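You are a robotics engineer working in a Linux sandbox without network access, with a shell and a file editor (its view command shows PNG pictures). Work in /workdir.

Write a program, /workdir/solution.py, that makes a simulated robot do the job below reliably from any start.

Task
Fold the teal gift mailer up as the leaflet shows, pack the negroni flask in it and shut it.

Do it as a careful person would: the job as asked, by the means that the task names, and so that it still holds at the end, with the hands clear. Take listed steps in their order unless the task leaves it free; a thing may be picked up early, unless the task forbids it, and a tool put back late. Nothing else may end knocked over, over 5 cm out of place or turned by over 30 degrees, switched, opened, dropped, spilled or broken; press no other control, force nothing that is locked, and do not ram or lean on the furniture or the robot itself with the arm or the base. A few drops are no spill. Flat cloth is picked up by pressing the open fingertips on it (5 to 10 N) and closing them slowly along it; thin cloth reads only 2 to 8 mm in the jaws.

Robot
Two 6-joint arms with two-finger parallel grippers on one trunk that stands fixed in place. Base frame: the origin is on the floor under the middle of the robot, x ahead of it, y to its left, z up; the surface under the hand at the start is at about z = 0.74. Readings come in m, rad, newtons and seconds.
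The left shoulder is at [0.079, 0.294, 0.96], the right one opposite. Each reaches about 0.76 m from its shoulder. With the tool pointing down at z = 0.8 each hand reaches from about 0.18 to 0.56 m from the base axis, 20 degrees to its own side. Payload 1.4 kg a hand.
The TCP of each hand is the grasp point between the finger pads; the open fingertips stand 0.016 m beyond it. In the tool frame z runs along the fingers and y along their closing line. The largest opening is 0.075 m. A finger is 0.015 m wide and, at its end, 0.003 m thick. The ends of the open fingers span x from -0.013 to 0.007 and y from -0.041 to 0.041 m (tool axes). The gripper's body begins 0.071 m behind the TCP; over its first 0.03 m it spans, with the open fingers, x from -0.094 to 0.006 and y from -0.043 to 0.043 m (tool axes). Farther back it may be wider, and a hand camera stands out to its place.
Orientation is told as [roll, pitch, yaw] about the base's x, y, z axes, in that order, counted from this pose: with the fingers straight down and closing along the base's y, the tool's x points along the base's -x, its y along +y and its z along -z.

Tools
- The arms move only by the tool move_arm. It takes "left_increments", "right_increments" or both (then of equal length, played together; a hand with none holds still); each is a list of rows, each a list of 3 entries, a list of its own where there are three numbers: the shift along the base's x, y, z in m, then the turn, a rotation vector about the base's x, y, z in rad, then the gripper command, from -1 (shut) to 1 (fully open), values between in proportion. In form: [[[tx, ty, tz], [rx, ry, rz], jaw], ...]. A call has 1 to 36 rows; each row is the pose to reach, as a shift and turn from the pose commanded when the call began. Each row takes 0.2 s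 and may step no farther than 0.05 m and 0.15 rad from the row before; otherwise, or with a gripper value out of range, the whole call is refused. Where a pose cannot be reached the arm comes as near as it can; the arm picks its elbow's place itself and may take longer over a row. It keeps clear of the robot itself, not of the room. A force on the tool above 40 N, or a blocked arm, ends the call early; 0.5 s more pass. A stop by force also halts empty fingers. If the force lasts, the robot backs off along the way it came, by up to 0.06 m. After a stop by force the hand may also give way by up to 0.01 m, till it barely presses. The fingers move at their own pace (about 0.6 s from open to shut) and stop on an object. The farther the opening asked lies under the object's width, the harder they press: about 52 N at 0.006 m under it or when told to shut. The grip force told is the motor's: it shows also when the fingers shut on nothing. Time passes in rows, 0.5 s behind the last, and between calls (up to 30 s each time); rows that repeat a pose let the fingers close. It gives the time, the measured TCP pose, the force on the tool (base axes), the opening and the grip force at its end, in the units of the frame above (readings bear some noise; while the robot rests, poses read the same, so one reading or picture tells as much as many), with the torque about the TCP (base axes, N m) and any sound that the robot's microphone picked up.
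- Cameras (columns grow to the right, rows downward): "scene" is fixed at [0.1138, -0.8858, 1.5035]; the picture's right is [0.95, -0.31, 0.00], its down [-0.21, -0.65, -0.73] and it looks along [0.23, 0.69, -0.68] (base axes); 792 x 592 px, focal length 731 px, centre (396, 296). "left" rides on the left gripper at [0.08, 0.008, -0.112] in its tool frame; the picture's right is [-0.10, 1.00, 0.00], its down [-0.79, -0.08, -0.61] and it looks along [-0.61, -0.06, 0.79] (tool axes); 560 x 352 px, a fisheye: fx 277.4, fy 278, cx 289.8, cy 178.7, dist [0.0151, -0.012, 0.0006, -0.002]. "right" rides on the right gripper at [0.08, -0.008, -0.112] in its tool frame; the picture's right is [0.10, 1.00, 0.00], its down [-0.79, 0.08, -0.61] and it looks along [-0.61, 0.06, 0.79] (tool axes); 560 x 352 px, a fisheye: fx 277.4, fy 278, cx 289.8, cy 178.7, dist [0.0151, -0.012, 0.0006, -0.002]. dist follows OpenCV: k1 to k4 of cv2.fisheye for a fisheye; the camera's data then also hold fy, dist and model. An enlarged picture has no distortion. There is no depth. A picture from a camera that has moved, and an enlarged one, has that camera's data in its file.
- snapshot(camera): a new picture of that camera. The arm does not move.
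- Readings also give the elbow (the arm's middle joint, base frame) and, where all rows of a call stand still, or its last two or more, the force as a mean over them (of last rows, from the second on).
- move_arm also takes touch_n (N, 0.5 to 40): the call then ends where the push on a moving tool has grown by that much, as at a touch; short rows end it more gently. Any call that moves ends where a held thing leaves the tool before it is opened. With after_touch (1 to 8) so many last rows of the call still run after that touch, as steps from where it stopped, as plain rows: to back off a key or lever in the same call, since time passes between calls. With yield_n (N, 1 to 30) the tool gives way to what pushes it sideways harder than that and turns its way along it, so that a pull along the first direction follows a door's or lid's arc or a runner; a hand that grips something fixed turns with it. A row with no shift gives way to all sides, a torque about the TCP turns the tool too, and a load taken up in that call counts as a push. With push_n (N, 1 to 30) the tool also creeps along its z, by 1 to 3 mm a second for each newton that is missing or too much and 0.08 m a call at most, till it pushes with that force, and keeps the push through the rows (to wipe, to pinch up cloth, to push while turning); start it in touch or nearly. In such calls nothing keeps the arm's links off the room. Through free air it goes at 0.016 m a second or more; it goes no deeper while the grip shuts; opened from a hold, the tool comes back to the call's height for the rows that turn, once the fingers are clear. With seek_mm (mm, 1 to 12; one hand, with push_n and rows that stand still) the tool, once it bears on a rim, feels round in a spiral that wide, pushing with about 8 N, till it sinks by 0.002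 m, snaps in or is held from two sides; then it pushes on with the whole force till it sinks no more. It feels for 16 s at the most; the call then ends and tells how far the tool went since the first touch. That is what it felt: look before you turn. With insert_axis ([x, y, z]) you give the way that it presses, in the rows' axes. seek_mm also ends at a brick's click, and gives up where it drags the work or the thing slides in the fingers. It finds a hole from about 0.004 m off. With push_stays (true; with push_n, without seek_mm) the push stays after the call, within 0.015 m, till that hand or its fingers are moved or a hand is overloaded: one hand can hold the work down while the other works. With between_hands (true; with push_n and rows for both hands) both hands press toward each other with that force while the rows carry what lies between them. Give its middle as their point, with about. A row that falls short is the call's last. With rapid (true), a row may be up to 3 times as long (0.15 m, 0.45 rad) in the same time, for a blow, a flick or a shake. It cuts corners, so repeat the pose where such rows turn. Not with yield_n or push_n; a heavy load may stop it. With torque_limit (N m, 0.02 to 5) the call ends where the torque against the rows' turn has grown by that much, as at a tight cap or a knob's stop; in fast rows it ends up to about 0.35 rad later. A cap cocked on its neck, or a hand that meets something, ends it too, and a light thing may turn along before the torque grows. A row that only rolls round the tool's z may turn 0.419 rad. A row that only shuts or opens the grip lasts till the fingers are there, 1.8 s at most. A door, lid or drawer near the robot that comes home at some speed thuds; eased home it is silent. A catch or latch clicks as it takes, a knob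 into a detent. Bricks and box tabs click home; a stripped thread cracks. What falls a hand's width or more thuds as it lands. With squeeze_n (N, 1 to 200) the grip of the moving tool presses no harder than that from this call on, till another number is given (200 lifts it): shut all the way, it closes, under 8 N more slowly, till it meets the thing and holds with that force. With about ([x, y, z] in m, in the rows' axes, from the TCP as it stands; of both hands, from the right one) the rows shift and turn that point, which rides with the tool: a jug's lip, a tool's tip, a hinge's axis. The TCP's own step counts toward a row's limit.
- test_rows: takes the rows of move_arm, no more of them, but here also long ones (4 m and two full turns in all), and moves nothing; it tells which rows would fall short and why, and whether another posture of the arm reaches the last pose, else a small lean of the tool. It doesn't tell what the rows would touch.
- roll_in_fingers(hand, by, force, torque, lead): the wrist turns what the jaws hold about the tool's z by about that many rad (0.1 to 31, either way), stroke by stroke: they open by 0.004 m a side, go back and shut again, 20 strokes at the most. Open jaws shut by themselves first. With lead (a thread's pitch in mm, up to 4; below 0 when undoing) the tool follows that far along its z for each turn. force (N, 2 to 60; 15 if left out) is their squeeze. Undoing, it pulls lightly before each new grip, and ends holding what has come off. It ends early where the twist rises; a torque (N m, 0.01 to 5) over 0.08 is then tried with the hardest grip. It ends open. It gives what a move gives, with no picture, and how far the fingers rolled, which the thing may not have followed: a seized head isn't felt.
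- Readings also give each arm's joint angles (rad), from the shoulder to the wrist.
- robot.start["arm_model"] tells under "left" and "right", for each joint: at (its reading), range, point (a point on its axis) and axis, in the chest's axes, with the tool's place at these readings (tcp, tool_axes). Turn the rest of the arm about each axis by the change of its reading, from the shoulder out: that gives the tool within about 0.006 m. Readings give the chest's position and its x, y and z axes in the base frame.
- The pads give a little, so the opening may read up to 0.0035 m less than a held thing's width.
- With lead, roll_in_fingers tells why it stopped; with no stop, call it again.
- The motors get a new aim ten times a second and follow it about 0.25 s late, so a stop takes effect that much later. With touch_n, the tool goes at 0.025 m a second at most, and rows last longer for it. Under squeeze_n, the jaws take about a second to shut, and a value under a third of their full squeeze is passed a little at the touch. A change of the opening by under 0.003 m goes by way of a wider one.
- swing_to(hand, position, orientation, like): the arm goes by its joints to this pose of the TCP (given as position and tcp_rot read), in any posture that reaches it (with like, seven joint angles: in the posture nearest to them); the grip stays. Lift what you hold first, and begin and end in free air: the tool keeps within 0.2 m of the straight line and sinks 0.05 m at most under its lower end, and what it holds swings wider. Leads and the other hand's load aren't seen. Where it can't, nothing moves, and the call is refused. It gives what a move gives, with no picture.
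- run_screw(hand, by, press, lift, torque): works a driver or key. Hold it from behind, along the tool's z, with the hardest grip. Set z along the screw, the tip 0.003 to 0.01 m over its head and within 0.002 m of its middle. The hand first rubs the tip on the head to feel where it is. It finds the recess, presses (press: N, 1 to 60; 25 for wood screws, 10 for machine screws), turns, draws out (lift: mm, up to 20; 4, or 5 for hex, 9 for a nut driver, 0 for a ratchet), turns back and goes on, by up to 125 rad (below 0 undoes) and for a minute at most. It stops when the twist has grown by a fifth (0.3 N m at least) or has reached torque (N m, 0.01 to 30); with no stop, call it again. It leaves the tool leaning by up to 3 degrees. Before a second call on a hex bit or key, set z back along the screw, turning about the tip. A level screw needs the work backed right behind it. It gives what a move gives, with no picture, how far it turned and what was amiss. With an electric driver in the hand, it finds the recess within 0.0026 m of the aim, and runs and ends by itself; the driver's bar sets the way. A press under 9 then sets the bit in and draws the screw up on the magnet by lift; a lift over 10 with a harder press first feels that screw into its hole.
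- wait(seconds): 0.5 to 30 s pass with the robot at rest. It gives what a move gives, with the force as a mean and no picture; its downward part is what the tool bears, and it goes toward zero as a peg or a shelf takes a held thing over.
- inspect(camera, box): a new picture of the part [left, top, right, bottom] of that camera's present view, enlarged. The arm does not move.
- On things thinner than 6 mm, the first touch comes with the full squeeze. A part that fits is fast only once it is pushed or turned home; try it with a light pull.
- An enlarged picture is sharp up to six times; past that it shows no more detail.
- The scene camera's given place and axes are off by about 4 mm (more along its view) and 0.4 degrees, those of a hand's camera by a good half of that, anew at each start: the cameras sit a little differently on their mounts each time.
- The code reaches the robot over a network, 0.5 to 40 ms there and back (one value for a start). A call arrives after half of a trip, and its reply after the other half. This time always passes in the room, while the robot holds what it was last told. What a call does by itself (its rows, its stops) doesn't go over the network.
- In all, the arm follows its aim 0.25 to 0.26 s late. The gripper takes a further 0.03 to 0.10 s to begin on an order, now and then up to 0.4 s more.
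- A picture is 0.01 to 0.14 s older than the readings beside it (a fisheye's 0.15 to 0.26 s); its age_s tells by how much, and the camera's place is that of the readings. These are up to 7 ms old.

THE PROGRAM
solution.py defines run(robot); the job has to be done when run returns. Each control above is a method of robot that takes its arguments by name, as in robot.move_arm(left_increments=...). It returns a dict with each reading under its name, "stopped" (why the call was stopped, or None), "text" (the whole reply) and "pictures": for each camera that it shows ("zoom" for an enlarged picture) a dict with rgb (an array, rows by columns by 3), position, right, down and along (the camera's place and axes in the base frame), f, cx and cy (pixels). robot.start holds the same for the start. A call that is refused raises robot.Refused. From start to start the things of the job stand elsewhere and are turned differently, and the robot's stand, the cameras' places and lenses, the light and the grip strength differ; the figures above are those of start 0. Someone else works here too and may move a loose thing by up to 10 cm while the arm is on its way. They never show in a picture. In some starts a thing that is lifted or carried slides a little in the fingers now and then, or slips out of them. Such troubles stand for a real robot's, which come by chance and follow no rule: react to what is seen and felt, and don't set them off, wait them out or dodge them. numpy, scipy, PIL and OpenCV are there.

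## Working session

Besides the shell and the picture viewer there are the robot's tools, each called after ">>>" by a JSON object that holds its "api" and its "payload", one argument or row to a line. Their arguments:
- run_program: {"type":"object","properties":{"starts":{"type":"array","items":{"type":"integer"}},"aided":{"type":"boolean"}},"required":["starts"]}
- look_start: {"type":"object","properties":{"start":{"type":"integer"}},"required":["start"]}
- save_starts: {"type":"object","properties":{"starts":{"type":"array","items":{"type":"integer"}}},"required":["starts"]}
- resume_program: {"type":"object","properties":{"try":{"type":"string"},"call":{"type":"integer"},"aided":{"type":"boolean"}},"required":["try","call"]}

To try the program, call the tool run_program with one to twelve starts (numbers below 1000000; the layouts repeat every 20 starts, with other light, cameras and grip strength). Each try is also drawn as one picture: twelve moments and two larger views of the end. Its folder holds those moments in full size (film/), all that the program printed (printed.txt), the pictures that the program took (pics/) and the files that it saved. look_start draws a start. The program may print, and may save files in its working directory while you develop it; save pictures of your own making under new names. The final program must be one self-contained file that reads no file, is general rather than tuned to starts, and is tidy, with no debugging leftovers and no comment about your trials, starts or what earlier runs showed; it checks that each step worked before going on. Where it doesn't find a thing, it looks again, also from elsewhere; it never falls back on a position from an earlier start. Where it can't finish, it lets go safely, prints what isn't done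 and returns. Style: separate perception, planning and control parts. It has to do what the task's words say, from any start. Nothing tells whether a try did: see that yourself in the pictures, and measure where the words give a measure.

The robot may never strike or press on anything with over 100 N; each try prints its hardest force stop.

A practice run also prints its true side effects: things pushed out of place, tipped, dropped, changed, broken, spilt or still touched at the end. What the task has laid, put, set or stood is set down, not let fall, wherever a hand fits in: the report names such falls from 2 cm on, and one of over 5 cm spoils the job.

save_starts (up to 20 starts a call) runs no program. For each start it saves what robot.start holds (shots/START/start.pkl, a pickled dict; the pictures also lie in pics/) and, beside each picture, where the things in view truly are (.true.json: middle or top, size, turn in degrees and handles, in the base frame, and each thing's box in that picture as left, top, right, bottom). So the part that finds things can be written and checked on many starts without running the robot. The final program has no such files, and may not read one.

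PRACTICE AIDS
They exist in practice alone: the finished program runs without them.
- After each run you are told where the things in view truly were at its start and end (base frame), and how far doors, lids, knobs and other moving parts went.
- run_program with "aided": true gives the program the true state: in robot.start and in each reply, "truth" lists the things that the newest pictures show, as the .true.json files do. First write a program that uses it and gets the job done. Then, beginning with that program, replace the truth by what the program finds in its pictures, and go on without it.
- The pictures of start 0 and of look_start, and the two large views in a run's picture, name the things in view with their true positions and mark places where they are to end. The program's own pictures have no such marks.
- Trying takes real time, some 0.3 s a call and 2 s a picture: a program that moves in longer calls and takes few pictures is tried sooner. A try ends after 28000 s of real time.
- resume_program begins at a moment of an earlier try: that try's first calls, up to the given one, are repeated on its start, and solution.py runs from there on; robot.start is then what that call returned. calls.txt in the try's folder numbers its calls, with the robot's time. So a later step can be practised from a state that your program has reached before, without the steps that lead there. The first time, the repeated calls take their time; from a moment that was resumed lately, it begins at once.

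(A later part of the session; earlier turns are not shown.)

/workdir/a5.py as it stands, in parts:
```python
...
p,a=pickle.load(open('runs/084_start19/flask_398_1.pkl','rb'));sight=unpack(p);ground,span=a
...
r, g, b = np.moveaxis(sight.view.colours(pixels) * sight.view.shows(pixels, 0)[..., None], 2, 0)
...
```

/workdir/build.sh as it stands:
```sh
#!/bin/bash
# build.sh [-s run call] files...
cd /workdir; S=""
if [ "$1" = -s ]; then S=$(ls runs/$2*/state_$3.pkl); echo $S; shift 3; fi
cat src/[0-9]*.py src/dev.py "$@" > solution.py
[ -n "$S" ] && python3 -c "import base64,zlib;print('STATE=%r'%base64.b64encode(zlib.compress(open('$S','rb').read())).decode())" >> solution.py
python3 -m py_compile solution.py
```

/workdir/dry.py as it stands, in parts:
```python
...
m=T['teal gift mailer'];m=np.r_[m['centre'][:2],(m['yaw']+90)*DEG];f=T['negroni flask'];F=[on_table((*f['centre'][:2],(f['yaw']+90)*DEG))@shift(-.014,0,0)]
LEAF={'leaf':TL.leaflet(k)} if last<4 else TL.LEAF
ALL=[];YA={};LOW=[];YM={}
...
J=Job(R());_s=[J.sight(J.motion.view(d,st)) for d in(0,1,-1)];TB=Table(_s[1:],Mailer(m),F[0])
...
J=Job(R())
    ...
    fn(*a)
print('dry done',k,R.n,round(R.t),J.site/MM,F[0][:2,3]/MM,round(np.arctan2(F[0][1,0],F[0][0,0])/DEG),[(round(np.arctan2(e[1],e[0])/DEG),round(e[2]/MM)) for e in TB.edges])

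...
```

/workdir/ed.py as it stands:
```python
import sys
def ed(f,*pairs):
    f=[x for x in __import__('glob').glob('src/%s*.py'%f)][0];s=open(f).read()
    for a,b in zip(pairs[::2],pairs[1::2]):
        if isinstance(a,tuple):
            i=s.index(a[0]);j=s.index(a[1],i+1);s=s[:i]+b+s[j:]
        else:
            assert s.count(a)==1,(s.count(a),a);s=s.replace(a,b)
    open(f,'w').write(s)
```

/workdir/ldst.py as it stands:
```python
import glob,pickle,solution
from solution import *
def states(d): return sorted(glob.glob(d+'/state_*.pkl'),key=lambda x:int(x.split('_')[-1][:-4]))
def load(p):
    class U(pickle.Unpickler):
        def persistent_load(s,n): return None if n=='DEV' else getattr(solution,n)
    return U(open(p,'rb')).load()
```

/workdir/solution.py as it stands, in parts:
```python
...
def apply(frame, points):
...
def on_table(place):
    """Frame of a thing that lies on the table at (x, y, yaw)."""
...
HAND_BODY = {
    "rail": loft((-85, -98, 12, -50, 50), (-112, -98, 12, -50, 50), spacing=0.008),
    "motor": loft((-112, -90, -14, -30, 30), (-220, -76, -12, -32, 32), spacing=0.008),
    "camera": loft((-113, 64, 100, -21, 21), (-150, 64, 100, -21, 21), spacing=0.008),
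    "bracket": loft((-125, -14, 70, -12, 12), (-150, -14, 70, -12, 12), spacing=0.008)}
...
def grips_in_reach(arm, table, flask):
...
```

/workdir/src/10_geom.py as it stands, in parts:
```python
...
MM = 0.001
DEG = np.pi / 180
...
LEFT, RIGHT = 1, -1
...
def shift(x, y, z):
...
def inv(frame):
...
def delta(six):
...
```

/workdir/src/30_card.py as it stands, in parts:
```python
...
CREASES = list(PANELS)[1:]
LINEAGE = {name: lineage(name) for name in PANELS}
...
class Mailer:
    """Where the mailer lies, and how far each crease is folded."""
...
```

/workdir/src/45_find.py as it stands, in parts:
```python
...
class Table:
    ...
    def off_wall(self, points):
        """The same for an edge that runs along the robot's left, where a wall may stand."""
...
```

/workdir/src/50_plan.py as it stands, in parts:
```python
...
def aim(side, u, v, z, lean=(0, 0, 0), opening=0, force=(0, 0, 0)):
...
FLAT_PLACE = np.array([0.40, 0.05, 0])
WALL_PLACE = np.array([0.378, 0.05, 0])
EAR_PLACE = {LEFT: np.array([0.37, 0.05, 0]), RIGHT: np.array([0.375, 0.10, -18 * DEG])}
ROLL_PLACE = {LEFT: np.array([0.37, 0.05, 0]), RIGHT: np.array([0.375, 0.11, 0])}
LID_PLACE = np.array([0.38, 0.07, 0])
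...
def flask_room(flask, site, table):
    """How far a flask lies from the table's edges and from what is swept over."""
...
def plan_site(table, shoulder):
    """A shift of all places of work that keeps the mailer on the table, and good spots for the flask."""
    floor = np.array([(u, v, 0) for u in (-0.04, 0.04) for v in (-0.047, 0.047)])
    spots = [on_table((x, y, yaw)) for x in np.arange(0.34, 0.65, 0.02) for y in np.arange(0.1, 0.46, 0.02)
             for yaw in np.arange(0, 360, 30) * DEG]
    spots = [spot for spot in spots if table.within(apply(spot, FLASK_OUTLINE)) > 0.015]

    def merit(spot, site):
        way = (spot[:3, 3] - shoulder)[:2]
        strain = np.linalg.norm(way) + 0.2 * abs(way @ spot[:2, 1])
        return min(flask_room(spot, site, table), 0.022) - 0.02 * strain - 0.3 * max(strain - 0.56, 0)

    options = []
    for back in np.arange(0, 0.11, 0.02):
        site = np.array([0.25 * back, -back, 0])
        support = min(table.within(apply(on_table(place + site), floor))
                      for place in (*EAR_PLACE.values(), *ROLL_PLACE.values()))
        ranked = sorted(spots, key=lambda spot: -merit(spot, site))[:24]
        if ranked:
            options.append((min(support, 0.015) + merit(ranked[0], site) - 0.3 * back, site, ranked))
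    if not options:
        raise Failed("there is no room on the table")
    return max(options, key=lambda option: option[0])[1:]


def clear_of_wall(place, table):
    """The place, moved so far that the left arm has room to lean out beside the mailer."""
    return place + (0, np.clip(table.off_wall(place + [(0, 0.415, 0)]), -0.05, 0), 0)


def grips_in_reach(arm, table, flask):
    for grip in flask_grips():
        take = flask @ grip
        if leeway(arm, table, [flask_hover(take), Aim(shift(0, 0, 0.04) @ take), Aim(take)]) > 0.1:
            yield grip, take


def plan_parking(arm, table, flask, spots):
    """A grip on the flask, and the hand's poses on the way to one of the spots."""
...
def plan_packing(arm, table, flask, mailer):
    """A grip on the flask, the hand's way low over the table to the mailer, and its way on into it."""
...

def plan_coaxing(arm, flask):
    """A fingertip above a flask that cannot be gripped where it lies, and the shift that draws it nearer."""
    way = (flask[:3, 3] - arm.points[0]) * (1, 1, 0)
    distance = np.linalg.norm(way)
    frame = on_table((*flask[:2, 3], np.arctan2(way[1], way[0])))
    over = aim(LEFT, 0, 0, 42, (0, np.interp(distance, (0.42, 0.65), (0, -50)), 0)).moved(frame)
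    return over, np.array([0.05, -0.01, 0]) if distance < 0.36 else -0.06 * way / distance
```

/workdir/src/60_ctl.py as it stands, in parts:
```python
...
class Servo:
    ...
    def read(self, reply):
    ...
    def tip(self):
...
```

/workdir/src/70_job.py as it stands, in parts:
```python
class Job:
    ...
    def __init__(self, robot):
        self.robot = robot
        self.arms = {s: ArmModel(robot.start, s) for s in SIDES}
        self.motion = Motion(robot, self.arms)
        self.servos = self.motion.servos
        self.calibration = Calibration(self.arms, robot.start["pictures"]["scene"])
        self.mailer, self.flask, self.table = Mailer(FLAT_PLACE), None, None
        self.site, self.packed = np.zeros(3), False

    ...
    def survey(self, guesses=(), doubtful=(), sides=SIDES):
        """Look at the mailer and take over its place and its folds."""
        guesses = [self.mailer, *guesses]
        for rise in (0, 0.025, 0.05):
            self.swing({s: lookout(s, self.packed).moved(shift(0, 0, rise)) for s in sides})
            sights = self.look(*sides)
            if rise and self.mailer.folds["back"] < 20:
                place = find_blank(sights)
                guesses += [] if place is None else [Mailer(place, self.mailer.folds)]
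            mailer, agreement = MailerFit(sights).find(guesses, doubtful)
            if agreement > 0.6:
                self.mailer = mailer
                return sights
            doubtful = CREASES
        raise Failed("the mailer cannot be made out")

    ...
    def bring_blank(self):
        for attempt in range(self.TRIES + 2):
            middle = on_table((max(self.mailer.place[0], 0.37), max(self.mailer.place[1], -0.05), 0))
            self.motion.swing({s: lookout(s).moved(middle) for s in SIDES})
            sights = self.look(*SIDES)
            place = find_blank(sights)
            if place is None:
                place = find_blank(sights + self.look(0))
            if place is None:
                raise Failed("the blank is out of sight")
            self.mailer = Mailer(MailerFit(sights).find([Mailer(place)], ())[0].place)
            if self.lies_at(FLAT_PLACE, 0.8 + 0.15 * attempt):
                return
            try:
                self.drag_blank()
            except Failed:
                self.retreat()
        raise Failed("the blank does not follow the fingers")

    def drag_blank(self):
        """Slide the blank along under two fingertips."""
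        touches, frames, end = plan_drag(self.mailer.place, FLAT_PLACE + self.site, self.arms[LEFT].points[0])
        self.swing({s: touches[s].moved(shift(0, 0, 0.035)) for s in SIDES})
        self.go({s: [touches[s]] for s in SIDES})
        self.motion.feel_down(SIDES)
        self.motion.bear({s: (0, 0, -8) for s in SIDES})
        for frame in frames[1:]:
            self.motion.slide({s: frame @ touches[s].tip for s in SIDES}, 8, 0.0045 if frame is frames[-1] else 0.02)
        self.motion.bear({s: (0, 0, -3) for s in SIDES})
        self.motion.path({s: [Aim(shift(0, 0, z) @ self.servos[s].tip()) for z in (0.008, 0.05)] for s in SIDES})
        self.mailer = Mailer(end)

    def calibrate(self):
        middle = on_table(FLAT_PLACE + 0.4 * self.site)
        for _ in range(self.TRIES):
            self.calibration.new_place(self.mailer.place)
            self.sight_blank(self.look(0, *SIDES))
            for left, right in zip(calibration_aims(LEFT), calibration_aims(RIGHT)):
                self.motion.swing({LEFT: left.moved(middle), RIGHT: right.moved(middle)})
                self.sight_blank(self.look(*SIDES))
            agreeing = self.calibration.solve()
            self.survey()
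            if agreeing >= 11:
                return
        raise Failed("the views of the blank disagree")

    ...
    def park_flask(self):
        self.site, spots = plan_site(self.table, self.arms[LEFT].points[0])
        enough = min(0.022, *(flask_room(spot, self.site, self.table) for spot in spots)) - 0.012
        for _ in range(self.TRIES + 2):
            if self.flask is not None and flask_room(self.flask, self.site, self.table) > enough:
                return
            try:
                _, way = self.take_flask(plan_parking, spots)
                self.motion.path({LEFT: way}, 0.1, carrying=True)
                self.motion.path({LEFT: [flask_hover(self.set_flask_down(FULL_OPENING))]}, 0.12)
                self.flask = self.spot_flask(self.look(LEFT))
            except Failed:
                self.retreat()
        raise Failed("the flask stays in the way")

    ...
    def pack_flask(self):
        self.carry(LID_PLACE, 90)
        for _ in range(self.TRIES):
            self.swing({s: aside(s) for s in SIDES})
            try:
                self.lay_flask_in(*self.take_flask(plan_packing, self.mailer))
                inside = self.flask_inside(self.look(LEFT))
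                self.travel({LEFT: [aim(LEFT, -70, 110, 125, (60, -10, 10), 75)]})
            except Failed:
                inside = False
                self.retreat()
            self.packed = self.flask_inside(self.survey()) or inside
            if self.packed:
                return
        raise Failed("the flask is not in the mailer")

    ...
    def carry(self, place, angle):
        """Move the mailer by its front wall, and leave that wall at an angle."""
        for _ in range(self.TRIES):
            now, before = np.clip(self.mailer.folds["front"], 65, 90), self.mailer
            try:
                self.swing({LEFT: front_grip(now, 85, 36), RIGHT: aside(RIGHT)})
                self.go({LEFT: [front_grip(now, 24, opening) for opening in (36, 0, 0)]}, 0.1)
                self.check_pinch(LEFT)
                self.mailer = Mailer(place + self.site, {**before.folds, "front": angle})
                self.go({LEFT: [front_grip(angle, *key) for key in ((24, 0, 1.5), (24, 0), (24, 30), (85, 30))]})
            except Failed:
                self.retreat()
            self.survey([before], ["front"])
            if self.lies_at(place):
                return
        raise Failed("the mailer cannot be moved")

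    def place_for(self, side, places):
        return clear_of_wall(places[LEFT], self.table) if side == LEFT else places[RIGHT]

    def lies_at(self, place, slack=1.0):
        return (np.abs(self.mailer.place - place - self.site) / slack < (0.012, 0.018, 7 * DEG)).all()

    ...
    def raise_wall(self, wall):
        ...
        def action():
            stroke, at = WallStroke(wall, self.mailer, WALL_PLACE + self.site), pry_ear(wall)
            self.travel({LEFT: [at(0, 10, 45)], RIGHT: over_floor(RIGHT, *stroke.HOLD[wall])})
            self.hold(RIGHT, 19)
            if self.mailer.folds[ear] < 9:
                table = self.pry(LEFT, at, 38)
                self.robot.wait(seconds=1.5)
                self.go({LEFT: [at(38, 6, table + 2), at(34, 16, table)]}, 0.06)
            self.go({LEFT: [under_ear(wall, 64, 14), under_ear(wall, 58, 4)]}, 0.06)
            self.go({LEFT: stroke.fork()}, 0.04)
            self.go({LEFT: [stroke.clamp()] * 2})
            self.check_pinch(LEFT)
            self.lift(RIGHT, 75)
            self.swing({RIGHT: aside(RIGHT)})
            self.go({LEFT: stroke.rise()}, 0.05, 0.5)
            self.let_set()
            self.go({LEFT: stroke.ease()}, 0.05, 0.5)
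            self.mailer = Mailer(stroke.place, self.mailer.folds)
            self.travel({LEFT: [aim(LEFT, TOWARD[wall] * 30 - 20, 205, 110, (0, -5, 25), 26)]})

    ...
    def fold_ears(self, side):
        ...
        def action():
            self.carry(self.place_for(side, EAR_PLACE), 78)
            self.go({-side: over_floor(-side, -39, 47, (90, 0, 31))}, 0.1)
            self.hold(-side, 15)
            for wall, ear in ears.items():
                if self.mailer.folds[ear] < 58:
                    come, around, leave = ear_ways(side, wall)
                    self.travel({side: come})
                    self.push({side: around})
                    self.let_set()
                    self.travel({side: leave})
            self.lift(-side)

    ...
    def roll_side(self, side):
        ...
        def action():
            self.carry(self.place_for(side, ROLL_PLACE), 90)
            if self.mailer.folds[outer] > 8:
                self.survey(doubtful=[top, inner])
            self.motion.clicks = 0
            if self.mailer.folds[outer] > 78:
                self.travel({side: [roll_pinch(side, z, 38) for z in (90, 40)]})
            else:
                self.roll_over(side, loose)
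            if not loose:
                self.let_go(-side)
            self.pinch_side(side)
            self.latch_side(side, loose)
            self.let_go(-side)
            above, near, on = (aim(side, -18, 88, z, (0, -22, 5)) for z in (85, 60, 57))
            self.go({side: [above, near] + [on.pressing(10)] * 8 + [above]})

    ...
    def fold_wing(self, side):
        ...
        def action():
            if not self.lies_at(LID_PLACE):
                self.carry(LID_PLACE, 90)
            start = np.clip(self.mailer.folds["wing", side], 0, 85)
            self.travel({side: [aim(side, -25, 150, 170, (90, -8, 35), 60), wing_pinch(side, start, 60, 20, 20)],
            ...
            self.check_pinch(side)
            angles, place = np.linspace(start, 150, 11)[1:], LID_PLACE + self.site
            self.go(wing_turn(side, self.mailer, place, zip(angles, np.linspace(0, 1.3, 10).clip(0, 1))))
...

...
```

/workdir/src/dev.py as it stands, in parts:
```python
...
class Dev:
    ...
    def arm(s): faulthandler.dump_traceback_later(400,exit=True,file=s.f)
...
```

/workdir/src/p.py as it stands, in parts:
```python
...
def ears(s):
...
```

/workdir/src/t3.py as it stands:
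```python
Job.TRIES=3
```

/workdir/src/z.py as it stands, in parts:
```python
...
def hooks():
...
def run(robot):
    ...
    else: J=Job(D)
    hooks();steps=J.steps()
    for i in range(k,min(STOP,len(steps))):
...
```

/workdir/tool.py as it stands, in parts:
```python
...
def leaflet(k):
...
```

```bash
cd /workdir && cat > e.py <<'E'
from ed import ed
import re
ed('50',('def clear_of_wall','def grips_in_reach'),'''class Places:
    """Where the mailer lies for each kind of work at a site; the left arm needs room to lean out beside it."""

    def __init__(self, site, table):
        def clear(place):
            return place + (0, np.clip(table.off_wall(place + [(0, 0.415, 0)]), -0.05, 0), 0)

        self.flat, self.walls, self.lid = FLAT_PLACE + site, WALL_PLACE + site, LID_PLACE + 0.55 * site
        self.ears = {LEFT: clear(EAR_PLACE[LEFT] + site), RIGHT: EAR_PLACE[RIGHT] + site}
        self.sides = {LEFT: clear(ROLL_PLACE[LEFT] + site), RIGHT: ROLL_PLACE[RIGHT] + site}


''')
ed('70',('    def place_for','    def lies_at'),'',
'self.place_for(side, EAR_PLACE)','self.places.ears[side]',
'self.place_for(side, ROLL_PLACE)','self.places.sides[side]',
'self.site, self.packed = np.zeros(3), False','self.places, self.packed = None, False',
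'self.lies_at(FLAT_PLACE,','self.lies_at(self.places.flat,',
'FLAT_PLACE + self.site','self.places.flat',
'FLAT_PLACE + 0.4 * self.site','0.6 * FLAT_PLACE + 0.4 * self.places.flat',
'''        self.site, spots = plan_site(self.table, self.arms[LEFT].points[0])
''','''        site, spots = plan_site(self.table, self.arms[LEFT].points[0])
        self.places = Places(site, self.table)
''',
'flask_room(spot, self.site,','flask_room(spot, site,',
'flask_room(self.flask, self.site,','flask_room(self.flask, site,',
'Mailer(place + self.site,','Mailer(place,',
'place - self.site)','place)',
'WALL_PLACE + self.site','self.places.walls',
'LID_PLACE + self.site','self.places.lid')
s=open('src/70_job.py').read().replace('LID_PLACE','self.places.lid').replace('WALL_PLACE','self.places.walls');open('src/70_job.py','w').write(s)
s=open('src/z.py').read().replace("    hooks();","    if hasattr(J,'site'): J.places=Places(J.site,J.table)\n    hooks();");open('src/z.py','w').write(s)
s=open('dry.py').read().replace("J.site/MM","(J.places.flat-FLAT_PLACE)/MM").replace("LEAF={'leaf':TL.leaflet(k)} if last<4 else TL.LEAF","LEAF={'leaf':TL.leaflet(k)} if last<4 or k>17 else TL.LEAF");open('dry.py','w').write(s)
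E
python3 e.py; grep -n 'site' src/70_job.py; ./build.sh && (for k in 18 19; do python3 dry.py $k 1 99 2>&1 | cut -c1-200| tail -22 > d$k.txt & done; wait; cat d18.txt d19.txt)
```

```text
280:        site, spots = plan_site(self.table, self.arms[LEFT].points[0])
281:        self.places = Places(site, self.table)
282:        enough = min(0.022, *(flask_room(spot, site, self.table) for spot in spots)) - 0.012
284:            if self.flask is not None and flask_room(self.flask, site, self.table) > enough:
4 50 self.go({LEFT: stroke.ease()}, 0.05, 0.5) [((room, 1, 0), 2)]
4 52 self.play({s: [Aim(None, goal.opening, joints=ends[s] * part [(((finger, -1, 3), leaf), 2), (((finger, -1, 2), leaf), 3)]
6 77 self.play({s: [Aim(None, goal.opening, joints=ends[s] * part [(((finger, -1, 2), leaf), -16), (((finger, -1, 3), leaf), -16)]
6 81 self.play({s: [Aim(None, goal.opening, joints=ends[s] * part [(((finger, -1, 3), leaf), 7), (((finger, -1, 2), leaf), 8)]
7 82 self.play({s: [Aim(None, goal.opening, joints=ends[s] * part [(((finger, -1, 2), leaf), -16), (((finger, -1, 3), leaf), -16)]
7 85 self.play({s: [Aim(None, goal.opening, joints=ends[s] * part [(((finger, -1, 3), leaf), -11), (((finger, -1, 2), leaf), -10)]
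8 109 self.play({s: [Aim(None, goal.opening, joints=ends[s] * part [(((finger, -1, 3), leaf), -16), (((finger, -1, 2), leaf), -16)]
8 112 self.play({s: [Aim(None, goal.opening, joints=ends[s] * part [(((finger, -1, 3), leaf), -7), (((finger, -1, 2), leaf), -6)]
8 116 self.travel({side: come}) [((motor, leaf), -12), (((wrist, 1), leaf), -5)]
10 200 self.play({s: [Aim(None, goal.opening, joints=ends[s] * part [(((finger, -1, 3), leaf), -16), (((finger, -1, 2), leaf), -16)]
10 203 self.play({s: [Aim(None, goal.opening, joints=ends[s] * part [(((finger, -1, 3), leaf), -8), (((finger, -1, 2), leaf), -8)]
10 204 self.travel({side: [aim(side, -25, 200, 110, (0, -16, 15), 3 [(((1, (finger, 1, 2)), (wing, 1)), 3), (((1, (finger, 1, 2)), lid), 4)]
10 215 self.go({side: come}, 0.1) [((motor, leaf), -38), (((wrist, 1), leaf), -27)]
10 216 self.push({side: raising}) [((motor, leaf), -37), (((wrist, 1), leaf), -25)]
10 217 self.push({side: raising}) [((motor, leaf), -29), (((wrist, 1), leaf), -18)]
10 218 self.push({side: raising}) [((motor, leaf), -12), (((wrist, 1), leaf), 3)]
10 219 self.push({side: raising}) [((motor, leaf), -3)]
  take pitch -30 roll 0
14 283 self.travel({LEFT: [aim(LEFT, -30, 120, 215, (60, -12, 25),  [((room, 1, 0), 2)]
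14 292 self.travel({LEFT: [aim(LEFT, -55, 110, 200, (60, -25, 25),  [(((-1, (finger, -1, 0)), (outer, -1)), 2), (((-1, (finger, -1, 0)), (top, -1)), 2)]
15 318 self.lift(RIGHT, 60) [(((-1, (finger, -1, 0)), (outer, -1)), 2), (((-1, (finger, -1, 0)), (top, -1)), 2)]
dry done 18 319 546 [  25. -100.    0.] [391.8  29.5] -95 [(135, -190)]
  take pitch -40 roll 0
4 56 self.go({LEFT: stroke.rise()}, 0.05, 0.5) [((room, 1, 0), 3)]
8 123 self.travel({side: come}) [((camera, plate), 18)]
8 132 self.travel({side: come}) [((motor, plate), 22)]
10 211 self.travel({side: [aim(side, -25, 200, 110, (0, -16, 15), 3 [(((1, (finger, 1, 2)), (wing, 1)), 3), (((1, (finger, 1, 2)), lid), 4)]
  take pitch -30 roll 0
12 278 self.go(wing_turn(side, self.mailer, place, zip(angles, np.l [((camera, plate), 19)]
14 299 self.travel({LEFT: [aim(LEFT, -55, 110, 200, (60, -25, 25),  [(((-1, (finger, -1, 0)), (outer, -1)), 2), (((-1, (finger, -1, 0)), (top, -1)), 2)]
15 325 self.lift(RIGHT, 60) [(((-1, (finger, -1, 0)), (outer, -1)), 2), (((-1, (finger, -1, 0)), (top, -1)), 2)]
dry done 19 326 552 [ 10. -40.   0.] [383.6  33.5] 85 [(135, -142)]
```

```bash
cd /workdir && grep -n "def leaflet" -A12 tool.py && grep -n "^LEAF" tool.py; python3 - <<'E'
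import json,glob
for k in range(20):
    T={}
    for f in glob.glob(f'shots/{k}/pics/*.true.json'):
        j=json.load(open(f));T.update({t['name']:t for t in (j if isinstance(j,list) else j['things'])})
    for n,t in T.items():
        if 'leaf' in n: print(k,n,{a:t[a] for a in t if a not in('name','box')})
E
python3 - <<'E'
from ldst import *
for p in states('runs/087_start38'):
    o=load(p);print(p,[(t.get('centre'),t.get('yaw')) for n,t in o[3].items() if 'leaf' in n])
E
```

```text
8:def leaflet(k):
9-    a,b=pickle.load(open('/workdir/lay.pkl','rb'))[k][:2];t=(b-a)/np.linalg.norm(b-a);n=np.array([-t[1],t[0],0])
10-    a=b-t*max(.42,np.linalg.norm(b-a))
11-    return Solid([p+o for p in(a,b) for o in(0*n,.2*n,.1*n+[0,0,.28])],0.02),np.eye(4)
12-LEAF={('leaf',k):leaflet(k) for k in (0,5,6,14,17)}
13-_ball=np.array([v for v in itertools.product((-1,0,1),repeat=3) if any(v)],float);BALL=Solid(_ball/np.linalg.norm(_ball,axis=1)[:,None]*.04,1)
14-def arm_solids(model,q,opening):
15-    H=hand_solids(model.tip(q),opening);p=model.chain(q)[2]
16-    for i,c in enumerate([p[4],p[3],(p[3]+p[4])/2,.8*p[3]+.2*p[2],.6*p[3]+.4*p[2]]): H['wrist',i]=(BALL,shift(*c))
17-    return H
18-def low(H): return min(apply(at,so.corners)[:,2].min()-TABLE_Z+(0.006 if k[0]=='finger' and k[-1]==0 else 0) for k,(so,at) in H.items())
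19-def worst(c): return min(((d,k) for k,d in c.items()),key=lambda x:x[0],default=(0.02,None))
20-def probe(B,s,tip,o=0,folds=(),skip=lambda a,b:False,other=None,seed=None):
12:LEAF={('leaf',k):leaflet(k) for k in (0,5,6,14,17)}
runs/087_start38/state_9.pkl []
runs/087_start38/state_35.pkl []
runs/087_start38/state_75.pkl []
runs/087_start38/state_99.pkl []
runs/087_start38/state_122.pkl [([0.233, -0.533, 0.873], -135.0)]
runs/087_start38/state_143.pkl [([0.233, -0.533, 0.873], -135.0)]
runs/087_start38/state_169.pkl [([0.233, -0.533, 0.873], -135.0)]
runs/087_start38/state_203.pkl [([0.233, -0.533, 0.873], -135.0)]
runs/087_start38/state_237.pkl [([0.233, -0.533, 0.873], -135.0)]
```

View /workdir/runs/087_start38/film.png

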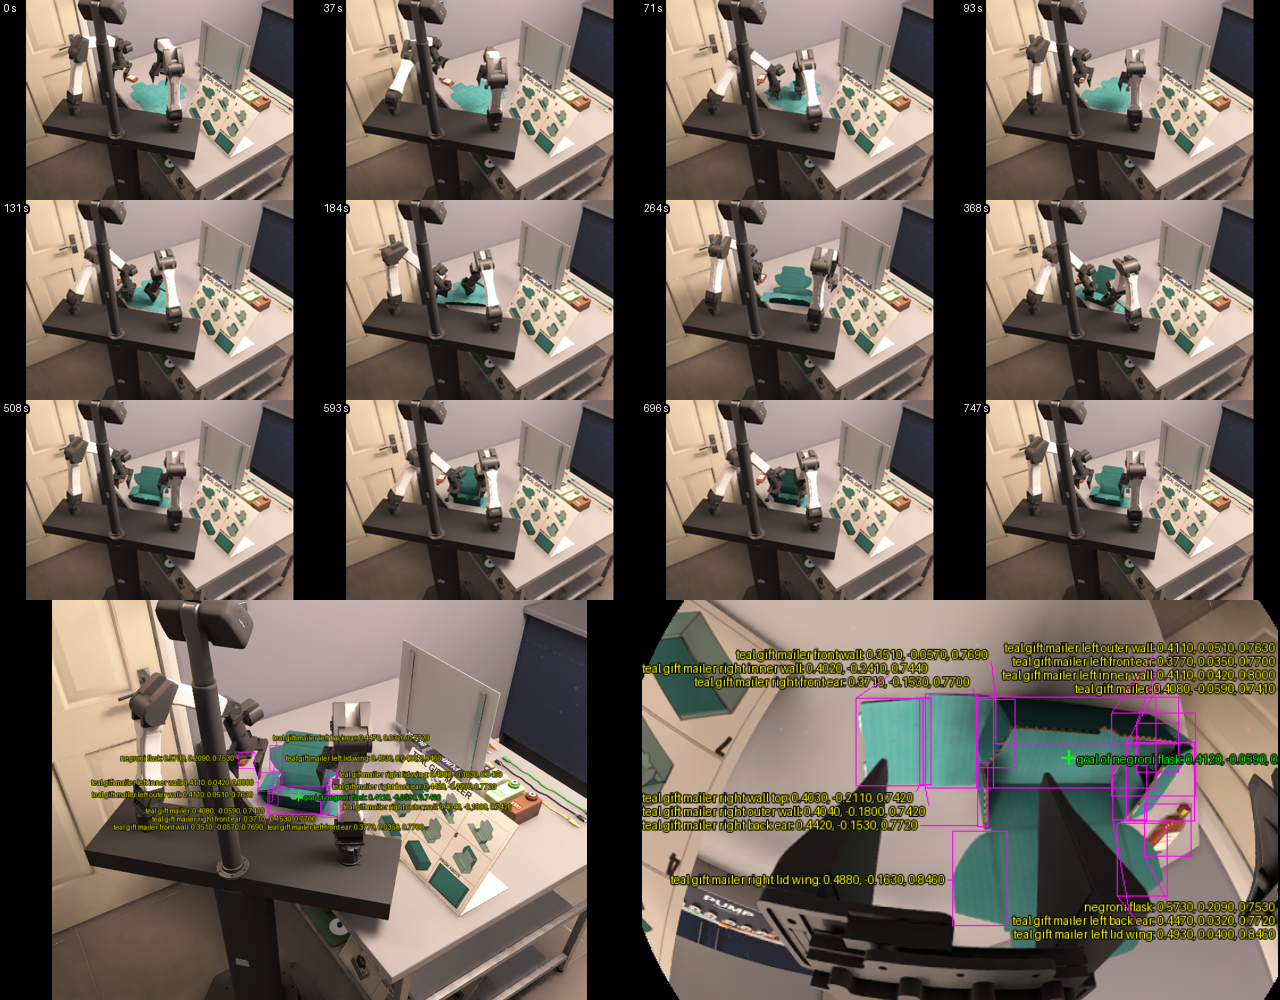

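```bash
cd /workdir && python3 - <<'E'
from ldst import *
lay=pickle.load(open('lay.pkl','rb'))
import re
seen={}
for d in sorted(glob.glob('runs/08[0-9]_start*')):
    k=int(re.search(r'start(\d+)',d)[1])%20
    try: o=load(states(d)[-1])
    except Exception as e: continue
    for n,t in o[3].items():
        if 'leaf' in n: seen[k]={a:t[a] for a in t if a in('centre','yaw','size')}
for k in range(20): print(k,np.round(lay[k][0][:2],3),np.round(lay[k][1][:2],3),seen.get(k))
E
```

```text
0 [ 0.5 -0.3] [ 0.5 -0.6] None
1 [ 0.5 -0.3] [ 0.5 -0.7] None
2 [ 0.6 -0.2] [ 0.4 -0.6] None
3 [ 0.5 -0.3] [ 0.6 -0.7] None
4 [ 0.5 -0.4] [ 0.6 -0.8] None
5 [ 0.5 -0.2] [ 0.4 -0.6] {'centre': [0.561, -0.391, 0.873], 'size': [0.42, 0.193, 0.265], 'yaw': -105.0}
6 [ 0.4 -0.3] [ 0.5 -0.7] None
7 [ 0.5 -0.2] [ 0.5 -0.7] None
8 [ 0.5 -0.3] [ 0.5 -0.7] None
9 [ 0.5 -0.4] [ 0.5 -0.7] None
10 [ 0.5 -0.3] [ 0.6 -0.7] None
11 [ 0.6 -0.2] [ 0.6 -0.6] None
12 [ 0.6 -0.3] [ 0.5 -0.7] None
13 [ 0.5 -0.3] [ 0.4 -0.6] None
14 [ 0.4 -0.3] [ 0.4 -0.7] None
15 [ 0.5 -0.3] [ 0.4 -0.6] None
16 [ 0.5 -0.3] [ 0.6 -0.7] None
17 [ 0.5 -0.2] [ 0.5 -0.7] None
18 [ 0.3 -0.3] [ 0.  -0.6] {'centre': [0.233, -0.533, 0.873], 'size': [0.42, 0.193, 0.265], 'yaw': -135.0}
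19 [ 0.3 -0.4] [ 0.  -0.7] None
```

```bash
cd /workdir && sed -i 's/(0\*n,.2\*n,.1\*n+\[0,0,.28\])/(0*n,.2*n,.13*n+[0,0,.267])/' tool.py && cat > e.py <<'E'
from ed import ed
ed('50','''        self.ears = {LEFT: clear(EAR_PLACE[LEFT] + site), RIGHT: EAR_PLACE[RIGHT] + site}
        self.sides = {LEFT: clear(ROLL_PLACE[LEFT] + site), RIGHT: ROLL_PLACE[RIGHT] + site}
''','''        self.ears = {LEFT: clear(EAR_PLACE[LEFT] + site), RIGHT: EAR_PLACE[RIGHT] + site * (1, 0.75, 1)}
        self.sides = {LEFT: clear(ROLL_PLACE[LEFT] + site),
                      RIGHT: ROLL_PLACE[RIGHT] + (1.2 * site[0], 0.75 * site[1], 1.6 * site[1])}
''')
E
python3 e.py; ./build.sh && (for k in 18 19; do python3 dry.py $k 1 99 2>&1 | cut -c1-200| tail -22 > d$k.txt & done; wait; cat d18.txt d19.txt); sed -i 's/last<4 or k>17/last<4 or k>17 or k==13/' dry.py; python3 dry.py 13 1 99 2>&1 | cut -c1-200| tail -12
```

```text
  coax
  take pitch -20 roll 0
4 48 self.play({s: [Aim(None, goal.opening, joints=ends[s] * part [(((finger, -1, 3), leaf), -5), (((finger, -1, 2), leaf), -4)]
4 49 self.go({LEFT: stroke.rise()}, 0.05, 0.5) [((room, 1, 0), 2)]
4 50 self.go({LEFT: stroke.ease()}, 0.05, 0.5) [((room, 1, 0), 2)]
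6 77 self.play({s: [Aim(None, goal.opening, joints=ends[s] * part [(((finger, -1, 2), leaf), -5), (((finger, -1, 3), leaf), -4)]
7 82 self.play({s: [Aim(None, goal.opening, joints=ends[s] * part [(((finger, -1, 2), leaf), -5), (((finger, -1, 3), leaf), -4)]
7 85 self.play({s: [Aim(None, goal.opening, joints=ends[s] * part [(((finger, -1, 2), leaf), 2), (((finger, -1, 3), leaf), 2)]
8 109 self.play({s: [Aim(None, goal.opening, joints=ends[s] * part [(((finger, -1, 2), leaf), -4), (((finger, -1, 3), leaf), -4)]
8 112 self.play({s: [Aim(None, goal.opening, joints=ends[s] * part [(((finger, -1, 2), leaf), 7), (((finger, -1, 3), leaf), 7)]
8 116 self.travel({side: come}) [((motor, leaf), 9)]
10 200 self.play({s: [Aim(None, goal.opening, joints=ends[s] * part [(((finger, -1, 2), leaf), -4), (((finger, -1, 3), leaf), -4)]
10 203 self.play({s: [Aim(None, goal.opening, joints=ends[s] * part [(((finger, -1, 2), leaf), 6), (((finger, -1, 3), leaf), 6)]
10 204 self.travel({side: [aim(side, -25, 200, 110, (0, -16, 15), 3 [(((1, (finger, 1, 2)), (wing, 1)), 3), (((1, (finger, 1, 2)), lid), 4)]
10 215 self.go({side: come}, 0.1) [((motor, leaf), -3), (((wrist, 0), leaf), 1)]
10 216 self.push({side: raising}) [((motor, leaf), -4), (((wrist, 0), leaf), 6)]
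10 217 self.push({side: raising}) [((motor, leaf), 2)]
  take pitch -30 roll 0
14 283 self.travel({LEFT: [aim(LEFT, -30, 120, 215, (60, -12, 25),  [((room, 1, 0), 2)]
14 292 self.travel({LEFT: [aim(LEFT, -55, 110, 200, (60, -25, 25),  [(((-1, (finger, -1, 0)), (outer, -1)), 2), (((-1, (finger, -1, 0)), (top, -1)), 2)]
15 318 self.lift(RIGHT, 60) [(((-1, (finger, -1, 0)), (outer, -1)), 2), (((-1, (finger, -1, 0)), (top, -1)), 2)]
dry done 18 319 547 [  25. -100.    0.] [391.8  29.5] -95 [(135, -190)]
  take pitch -40 roll 0
4 56 self.go({LEFT: stroke.rise()}, 0.05, 0.5) [((room, 1, 0), 3)]
8 123 self.travel({side: come}) [((camera, plate), 18)]
8 132 self.travel({side: come}) [((camera, plate), 20), ((motor, plate), 22)]
10 211 self.travel({side: [aim(side, -25, 200, 110, (0, -16, 15), 3 [(((1, (finger, 1, 2)), (wing, 1)), 3), (((1, (finger, 1, 2)), lid), 4)]
  take pitch -30 roll 0
12 278 self.go(wing_turn(side, self.mailer, place, zip(angles, np.l [((camera, plate), 19)]
14 299 self.travel({LEFT: [aim(LEFT, -55, 110, 200, (60, -25, 25),  [(((-1, (finger, -1, 0)), (outer, -1)), 2), (((-1, (finger, -1, 0)), (top, -1)), 2)]
15 325 self.lift(RIGHT, 60) [(((-1, (finger, -1, 0)), (outer, -1)), 2), (((-1, (finger, -1, 0)), (top, -1)), 2)]
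dry done 19 326 552 [ 10. -40.   0.] [383.6  33.5] 85 [(135, -142)]
  take pitch 0 roll 0
7 97 self.travel({side: come}) [((room, 1, 1), 2)]
8 115 self.travel({side: come}) [((camera, plate), 12)]
8 124 self.travel({side: come}) [((camera, plate), 13), ((motor, plate), 16)]
10 203 self.travel({side: [aim(side, -25, 200, 110, (0, -16, 15), 3 [(((1, (finger, 1, 2)), (wing, 1)), 3), (((1, (finger, 1, 2)), lid), 4)]
  take pitch -20 roll 0
12 270 self.go(wing_turn(side, self.mailer, place, zip(angles, np.l [((camera, plate), 14)]
14 291 self.travel({LEFT: [aim(LEFT, -55, 110, 200, (60, -25, 25),  [(((-1, (finger, -1, 0)), (outer, -1)), 2), (((-1, (finger, -1, 0)), (top, -1)), 2)]
15 317 self.lift(RIGHT, 60) [(((-1, (finger, -1, 0)), (outer, -1)), 2), (((-1, (finger, -1, 0)), (top, -1)), 2)]
dry done 13 318 540 [0. 0. 0.] [378.1  84.5] -93 [(92, 483)]
```

```bash
cd /workdir && cat > e.py <<'E'
from ed import ed
ed('50','(1.2 * site[0], 0.75 * site[1], 1.6 * site[1])','(site[0], 0.6 * site[1], 2.3 * site[1])','site * (1, 0.75, 1)','site * (1, 0.6, 1)',
'aim(side, -70, 255, 150,','aim(side, -70, 242, 168,')
E
python3 e.py; ./build.sh && (for k in 18 6; do python3 dry.py $k 1 99 2>&1 | cut -c1-200| tail -22 > d$k.txt & done; wait; cat d18.txt d6.txt)
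```

```text
  coax
  take pitch -20 roll 0
4 48 self.play({s: [Aim(None, goal.opening, joints=ends[s] * part [(((finger, -1, 3), leaf), 8), (((finger, -1, 2), leaf), 9)]
4 49 self.go({LEFT: stroke.rise()}, 0.05, 0.5) [((room, 1, 0), 2)]
4 50 self.go({LEFT: stroke.ease()}, 0.05, 0.5) [((room, 1, 0), 2)]
6 77 self.play({s: [Aim(None, goal.opening, joints=ends[s] * part [(((finger, -1, 3), leaf), 9), (((finger, -1, 2), leaf), 9)]
7 82 self.play({s: [Aim(None, goal.opening, joints=ends[s] * part [(((finger, -1, 3), leaf), 9), (((finger, -1, 2), leaf), 9)]
8 109 self.play({s: [Aim(None, goal.opening, joints=ends[s] * part [(((finger, -1, 2), leaf), 9), (((finger, -1, 3), leaf), 9)]
10 200 self.play({s: [Aim(None, goal.opening, joints=ends[s] * part [(((finger, -1, 2), leaf), 9), (((finger, -1, 3), leaf), 9)]
10 204 self.travel({side: [aim(side, -25, 200, 110, (0, -16, 15), 3 [(((1, (finger, 1, 2)), (wing, 1)), 3), (((1, (finger, 1, 2)), lid), 4)]
10 215 self.go({side: come}, 0.1) [((room, -1, 1), 4), ((camera, plate), 13)]
10 216 self.push({side: raising}) [((room, -1, 1), 5)]
  take pitch -30 roll 0
14 283 self.travel({LEFT: [aim(LEFT, -30, 120, 215, (60, -12, 25),  [((room, 1, 0), 2)]
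14 292 self.travel({LEFT: [aim(LEFT, -55, 110, 200, (60, -25, 25),  [(((-1, (finger, -1, 0)), (outer, -1)), 2), (((-1, (finger, -1, 0)), (top, -1)), 2)]
15 318 self.lift(RIGHT, 60) [(((-1, (finger, -1, 0)), (outer, -1)), 2), (((-1, (finger, -1, 0)), (top, -1)), 2)]
dry done 18 319 548 [  25. -100.    0.] [391.8  29.5] -95 [(135, -190)]
  take pitch 0 roll 0
7 97 self.travel({side: come}) [((room, 1, 1), 2)]
8 115 self.travel({side: come}) [((camera, plate), 12)]
8 124 self.travel({side: come}) [((camera, plate), 13), ((motor, plate), 16)]
10 203 self.travel({side: [aim(side, -25, 200, 110, (0, -16, 15), 3 [(((1, (finger, 1, 2)), (wing, 1)), 3), (((1, (finger, 1, 2)), lid), 4)]
  coax
  coax
  take pitch -20 roll 0
12 282 self.go(wing_turn(side, self.mailer, place, zip(angles, np.l [((camera, plate), 14)]
14 303 self.travel({LEFT: [aim(LEFT, -55, 110, 200, (60, -25, 25),  [(((-1, (finger, -1, 0)), (outer, -1)), 2), (((-1, (finger, -1, 0)), (top, -1)), 2)]
15 329 self.lift(RIGHT, 60) [(((-1, (finger, -1, 0)), (outer, -1)), 2), (((-1, (finger, -1, 0)), (top, -1)), 2)]
dry done 6 330 553 [0. 0. 0.] [378.1  84.5] -93 [(90, 480), (180, -181)]
```

```bash
cd /workdir && cat > pk.py <<'E'
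from ldst import *
import sys,re
for d in sorted(glob.glob('runs/087_start*')):
    J=load(states(d)[3])[0][0];arm=J.arms[LEFT];T=J.table
    site,spots=plan_site(T,arm.points[0]);P=Places(site,T)
    f={k:90 for k in CREASES};f.update({'lid':0,'flap':0,('wing',1):0,('wing',-1):0})
    M=Mailer(P.lid,f);F0=load(states(d)[0])[0][0].flask
    r=plan_parking(arm,T,F0,spots)
    if r is None: print(d[-2:],'coax first');fl=J.flask
    else: fl=shift(0,0,-.014)@r[1][1].tip@inv(r[0])
    out=[]
    for dx,dy,dz in((0,0,0),(.006,0,.1),(0,.006,-.1),(-.006,-.006,0)):
        p=plan_packing(arm,T,shift(dx,dy,0)@fl@delta(np.r_[0,0,0,0,0,dz]),M)
        out.append(None if p is None else (round(np.arcsin(p[0][2,0])/DEG),len(p[1])))
    print(d[-2:],fl[:2,3]/MM,round(np.arctan2(fl[1,0],fl[0,0])/DEG),out)
E
python3 pk.py
```

```text
22 [340. 440.] 0 [(-10, 2), (-10, 2), (-10, 2), None]
23 [340. 440.] 0 [(-10, 2), (-10, 2), (-10, 2), None]
24 [580. 340.] 180 [(-20, 2), (-20, 2), (-20, 2), (-20, 2)]
25 [340. 440.] 0 [(-10, 2), (-10, 2), (-10, 2), None]
26 [520. 380.] -30 [None, None, None, None]
27 [340. 440.] 0 [(-10, 2), (-10, 2), (-10, 2), None]
28 [340. 440.] 180 [(-10, 2), (-10, 2), (-10, 2), None]
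29 [520. 380.] 150 [None, None, None, None]
34 [340. 440.] 180 [(-10, 2), (-10, 2), (-10, 2), None]
36 [480. 420.] 180 [(-20, 2), (-20, 2), (-20, 2), (-20, 2)]
38 coax first
38 [598.8 217.3] 180 [(-40, 2), (-40, 2), (-40, 2), (-40, 2)]
39 [640. 300.] 180 [(-30, 2), (-30, 2), (-30, 2), (-30, 2)]
```

```bash
cd /workdir && python3 - <<'E'
from ldst import *
J=load(states('runs/087_start26')[3])[0][0];arm=J.arms[LEFT];T=J.table
f={k:90 for k in CREASES};f.update({'lid':0,'flap':0,('wing',1):0,('wing',-1):0});M=Mailer(LID_PLACE,f)
import solution as S
l0,p0=S.leeway,S.passes
def l(a,t,aims):
    r=l0(a,t,aims);h=np.vstack([apply(goal.tip, part.corners) for goal in aims for part in HAND_BODY.values()])
    if len(aims)>4: print(' lee',len(aims),round(r,2),round(h[:,0].min(),3),round(t.off_wall(h),3))
    return r
def p(m,a): r=p0(m,a);print('   passes',r,np.round(a[0].tip[:3,:3][:,[0,2]].T,2).tolist());return r
S.leeway,S.passes=l,p
for pl in((.52,.38,-30*DEG),(.334,.434,0)):
    print(pl,[(round(np.arcsin(g[2,0])/DEG),round(np.arcsin(g[2,1])/DEG),int(np.sign(g[0,0]))) for g,t in grips_in_reach(arm,T,on_table(pl))]);plan_packing(arm,T,on_table(pl),M)
E
```

```text
(0.52, 0.38, -0.5235987755982988) [(0, 0, -1), (0, 8, -1), (-10, 8, -1), (10, 8, -1), (-20, 8, -1)]
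 lee 6 0.41 0.279 0.032
   passes False [[-0.87, 0.5, 0.0], [0.0, 0.0, -1.0]]
 lee 8 -1.0 0.261 0.032
(0.334, 0.434, 0) [(0, 8, -1), (10, 8, -1), (20, 8, -1)]
```

```bash
cd /workdir && cat > e.py <<'E'
from ed import ed
ed('50','np.arange(0.34, 0.65, 0.02)','np.arange(0.355, 0.66, 0.02)',
'''def plan_coaxing(''','''def spots_to_pack_from(arm, table, spots, place):
    tray = Mailer(place, {crease: 90 for crease in CREASES if "lid" not in LINEAGE[crease]})
    return [spot for spot in spots if plan_packing(arm, table, spot, tray)] or spots


def plan_coaxing(''')
ed('70','''        enough = min(''','''        spots = spots_to_pack_from(self.arms[LEFT], self.table, spots, self.places.lid)
        enough = min(''')
s=open('pk.py').read().replace("P=Places(site,T)","P=Places(site,T);t=time.time();spots=spots_to_pack_from(arm,T,spots,P.lid);print(len(spots),round(time.time()-t,1),site/MM,end=' ')");open('pk.py','w').write(s)
E
python3 e.py; ./build.sh; python3 pk.py
```

```text
18 5.4 [ 0. -0.  0.] 22 [355. 440.] 0 [(-10, 2), (-10, 2), (-10, 2), (-10, 2)]
18 4.3 [ 0. -0.  0.] 23 [355. 440.] 0 [(-10, 2), (-10, 2), (-10, 2), (-10, 2)]
11 7.5 [ 0. -0.  0.] 24 [575. 360.] 180 [(-20, 2), (-20, 2), (-20, 2), (-20, 2)]
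24 4.2 [ 0. -0.  0.] 25 [355. 440.] 0 [(-10, 2), (-10, 2), (-10, 2), (-10, 2)]
20 4.2 [ 0. -0.  0.] 26 [555. 340.] 0 [(-30, 2), (-20, 2), (-30, 2), (-30, 2)]
18 5.3 [ 0. -0.  0.] 27 [355. 440.] 0 [(-10, 2), (-10, 2), (-10, 2), (-10, 2)]
18 5.0 [ 0. -0.  0.] 28 [355. 440.] 180 [(-10, 2), (-10, 2), (-10, 2), (-10, 2)]
20 4.5 [ 0. -0.  0.] 29 [535. 400.] 180 [(-20, 2), (-20, 2), (-20, 2), (-20, 2)]
20 4.7 [ 0. -0.  0.] 34 [355. 440.] 180 [(-10, 2), (-10, 2), (-10, 2), (-10, 2)]
19 5.8 [ 0. -0.  0.] 36 [475. 420.] 180 [(-20, 2), (-20, 2), (-20, 2), (-20, 2)]
24 5.8 [  25. -100.    0.] 38 coax first
38 [598.8 217.3] 180 [(-40, 2), (-40, 2), (-40, 2), (-40, 2)]
24 4.8 [ 10. -40.   0.] 39 [635. 300.] 180 [(-30, 2), (-30, 2), (-30, 2), (-30, 2)]
```

```bash
cd /workdir && ./build.sh src/z.py src/t3.py
```

```text
(no output)
```

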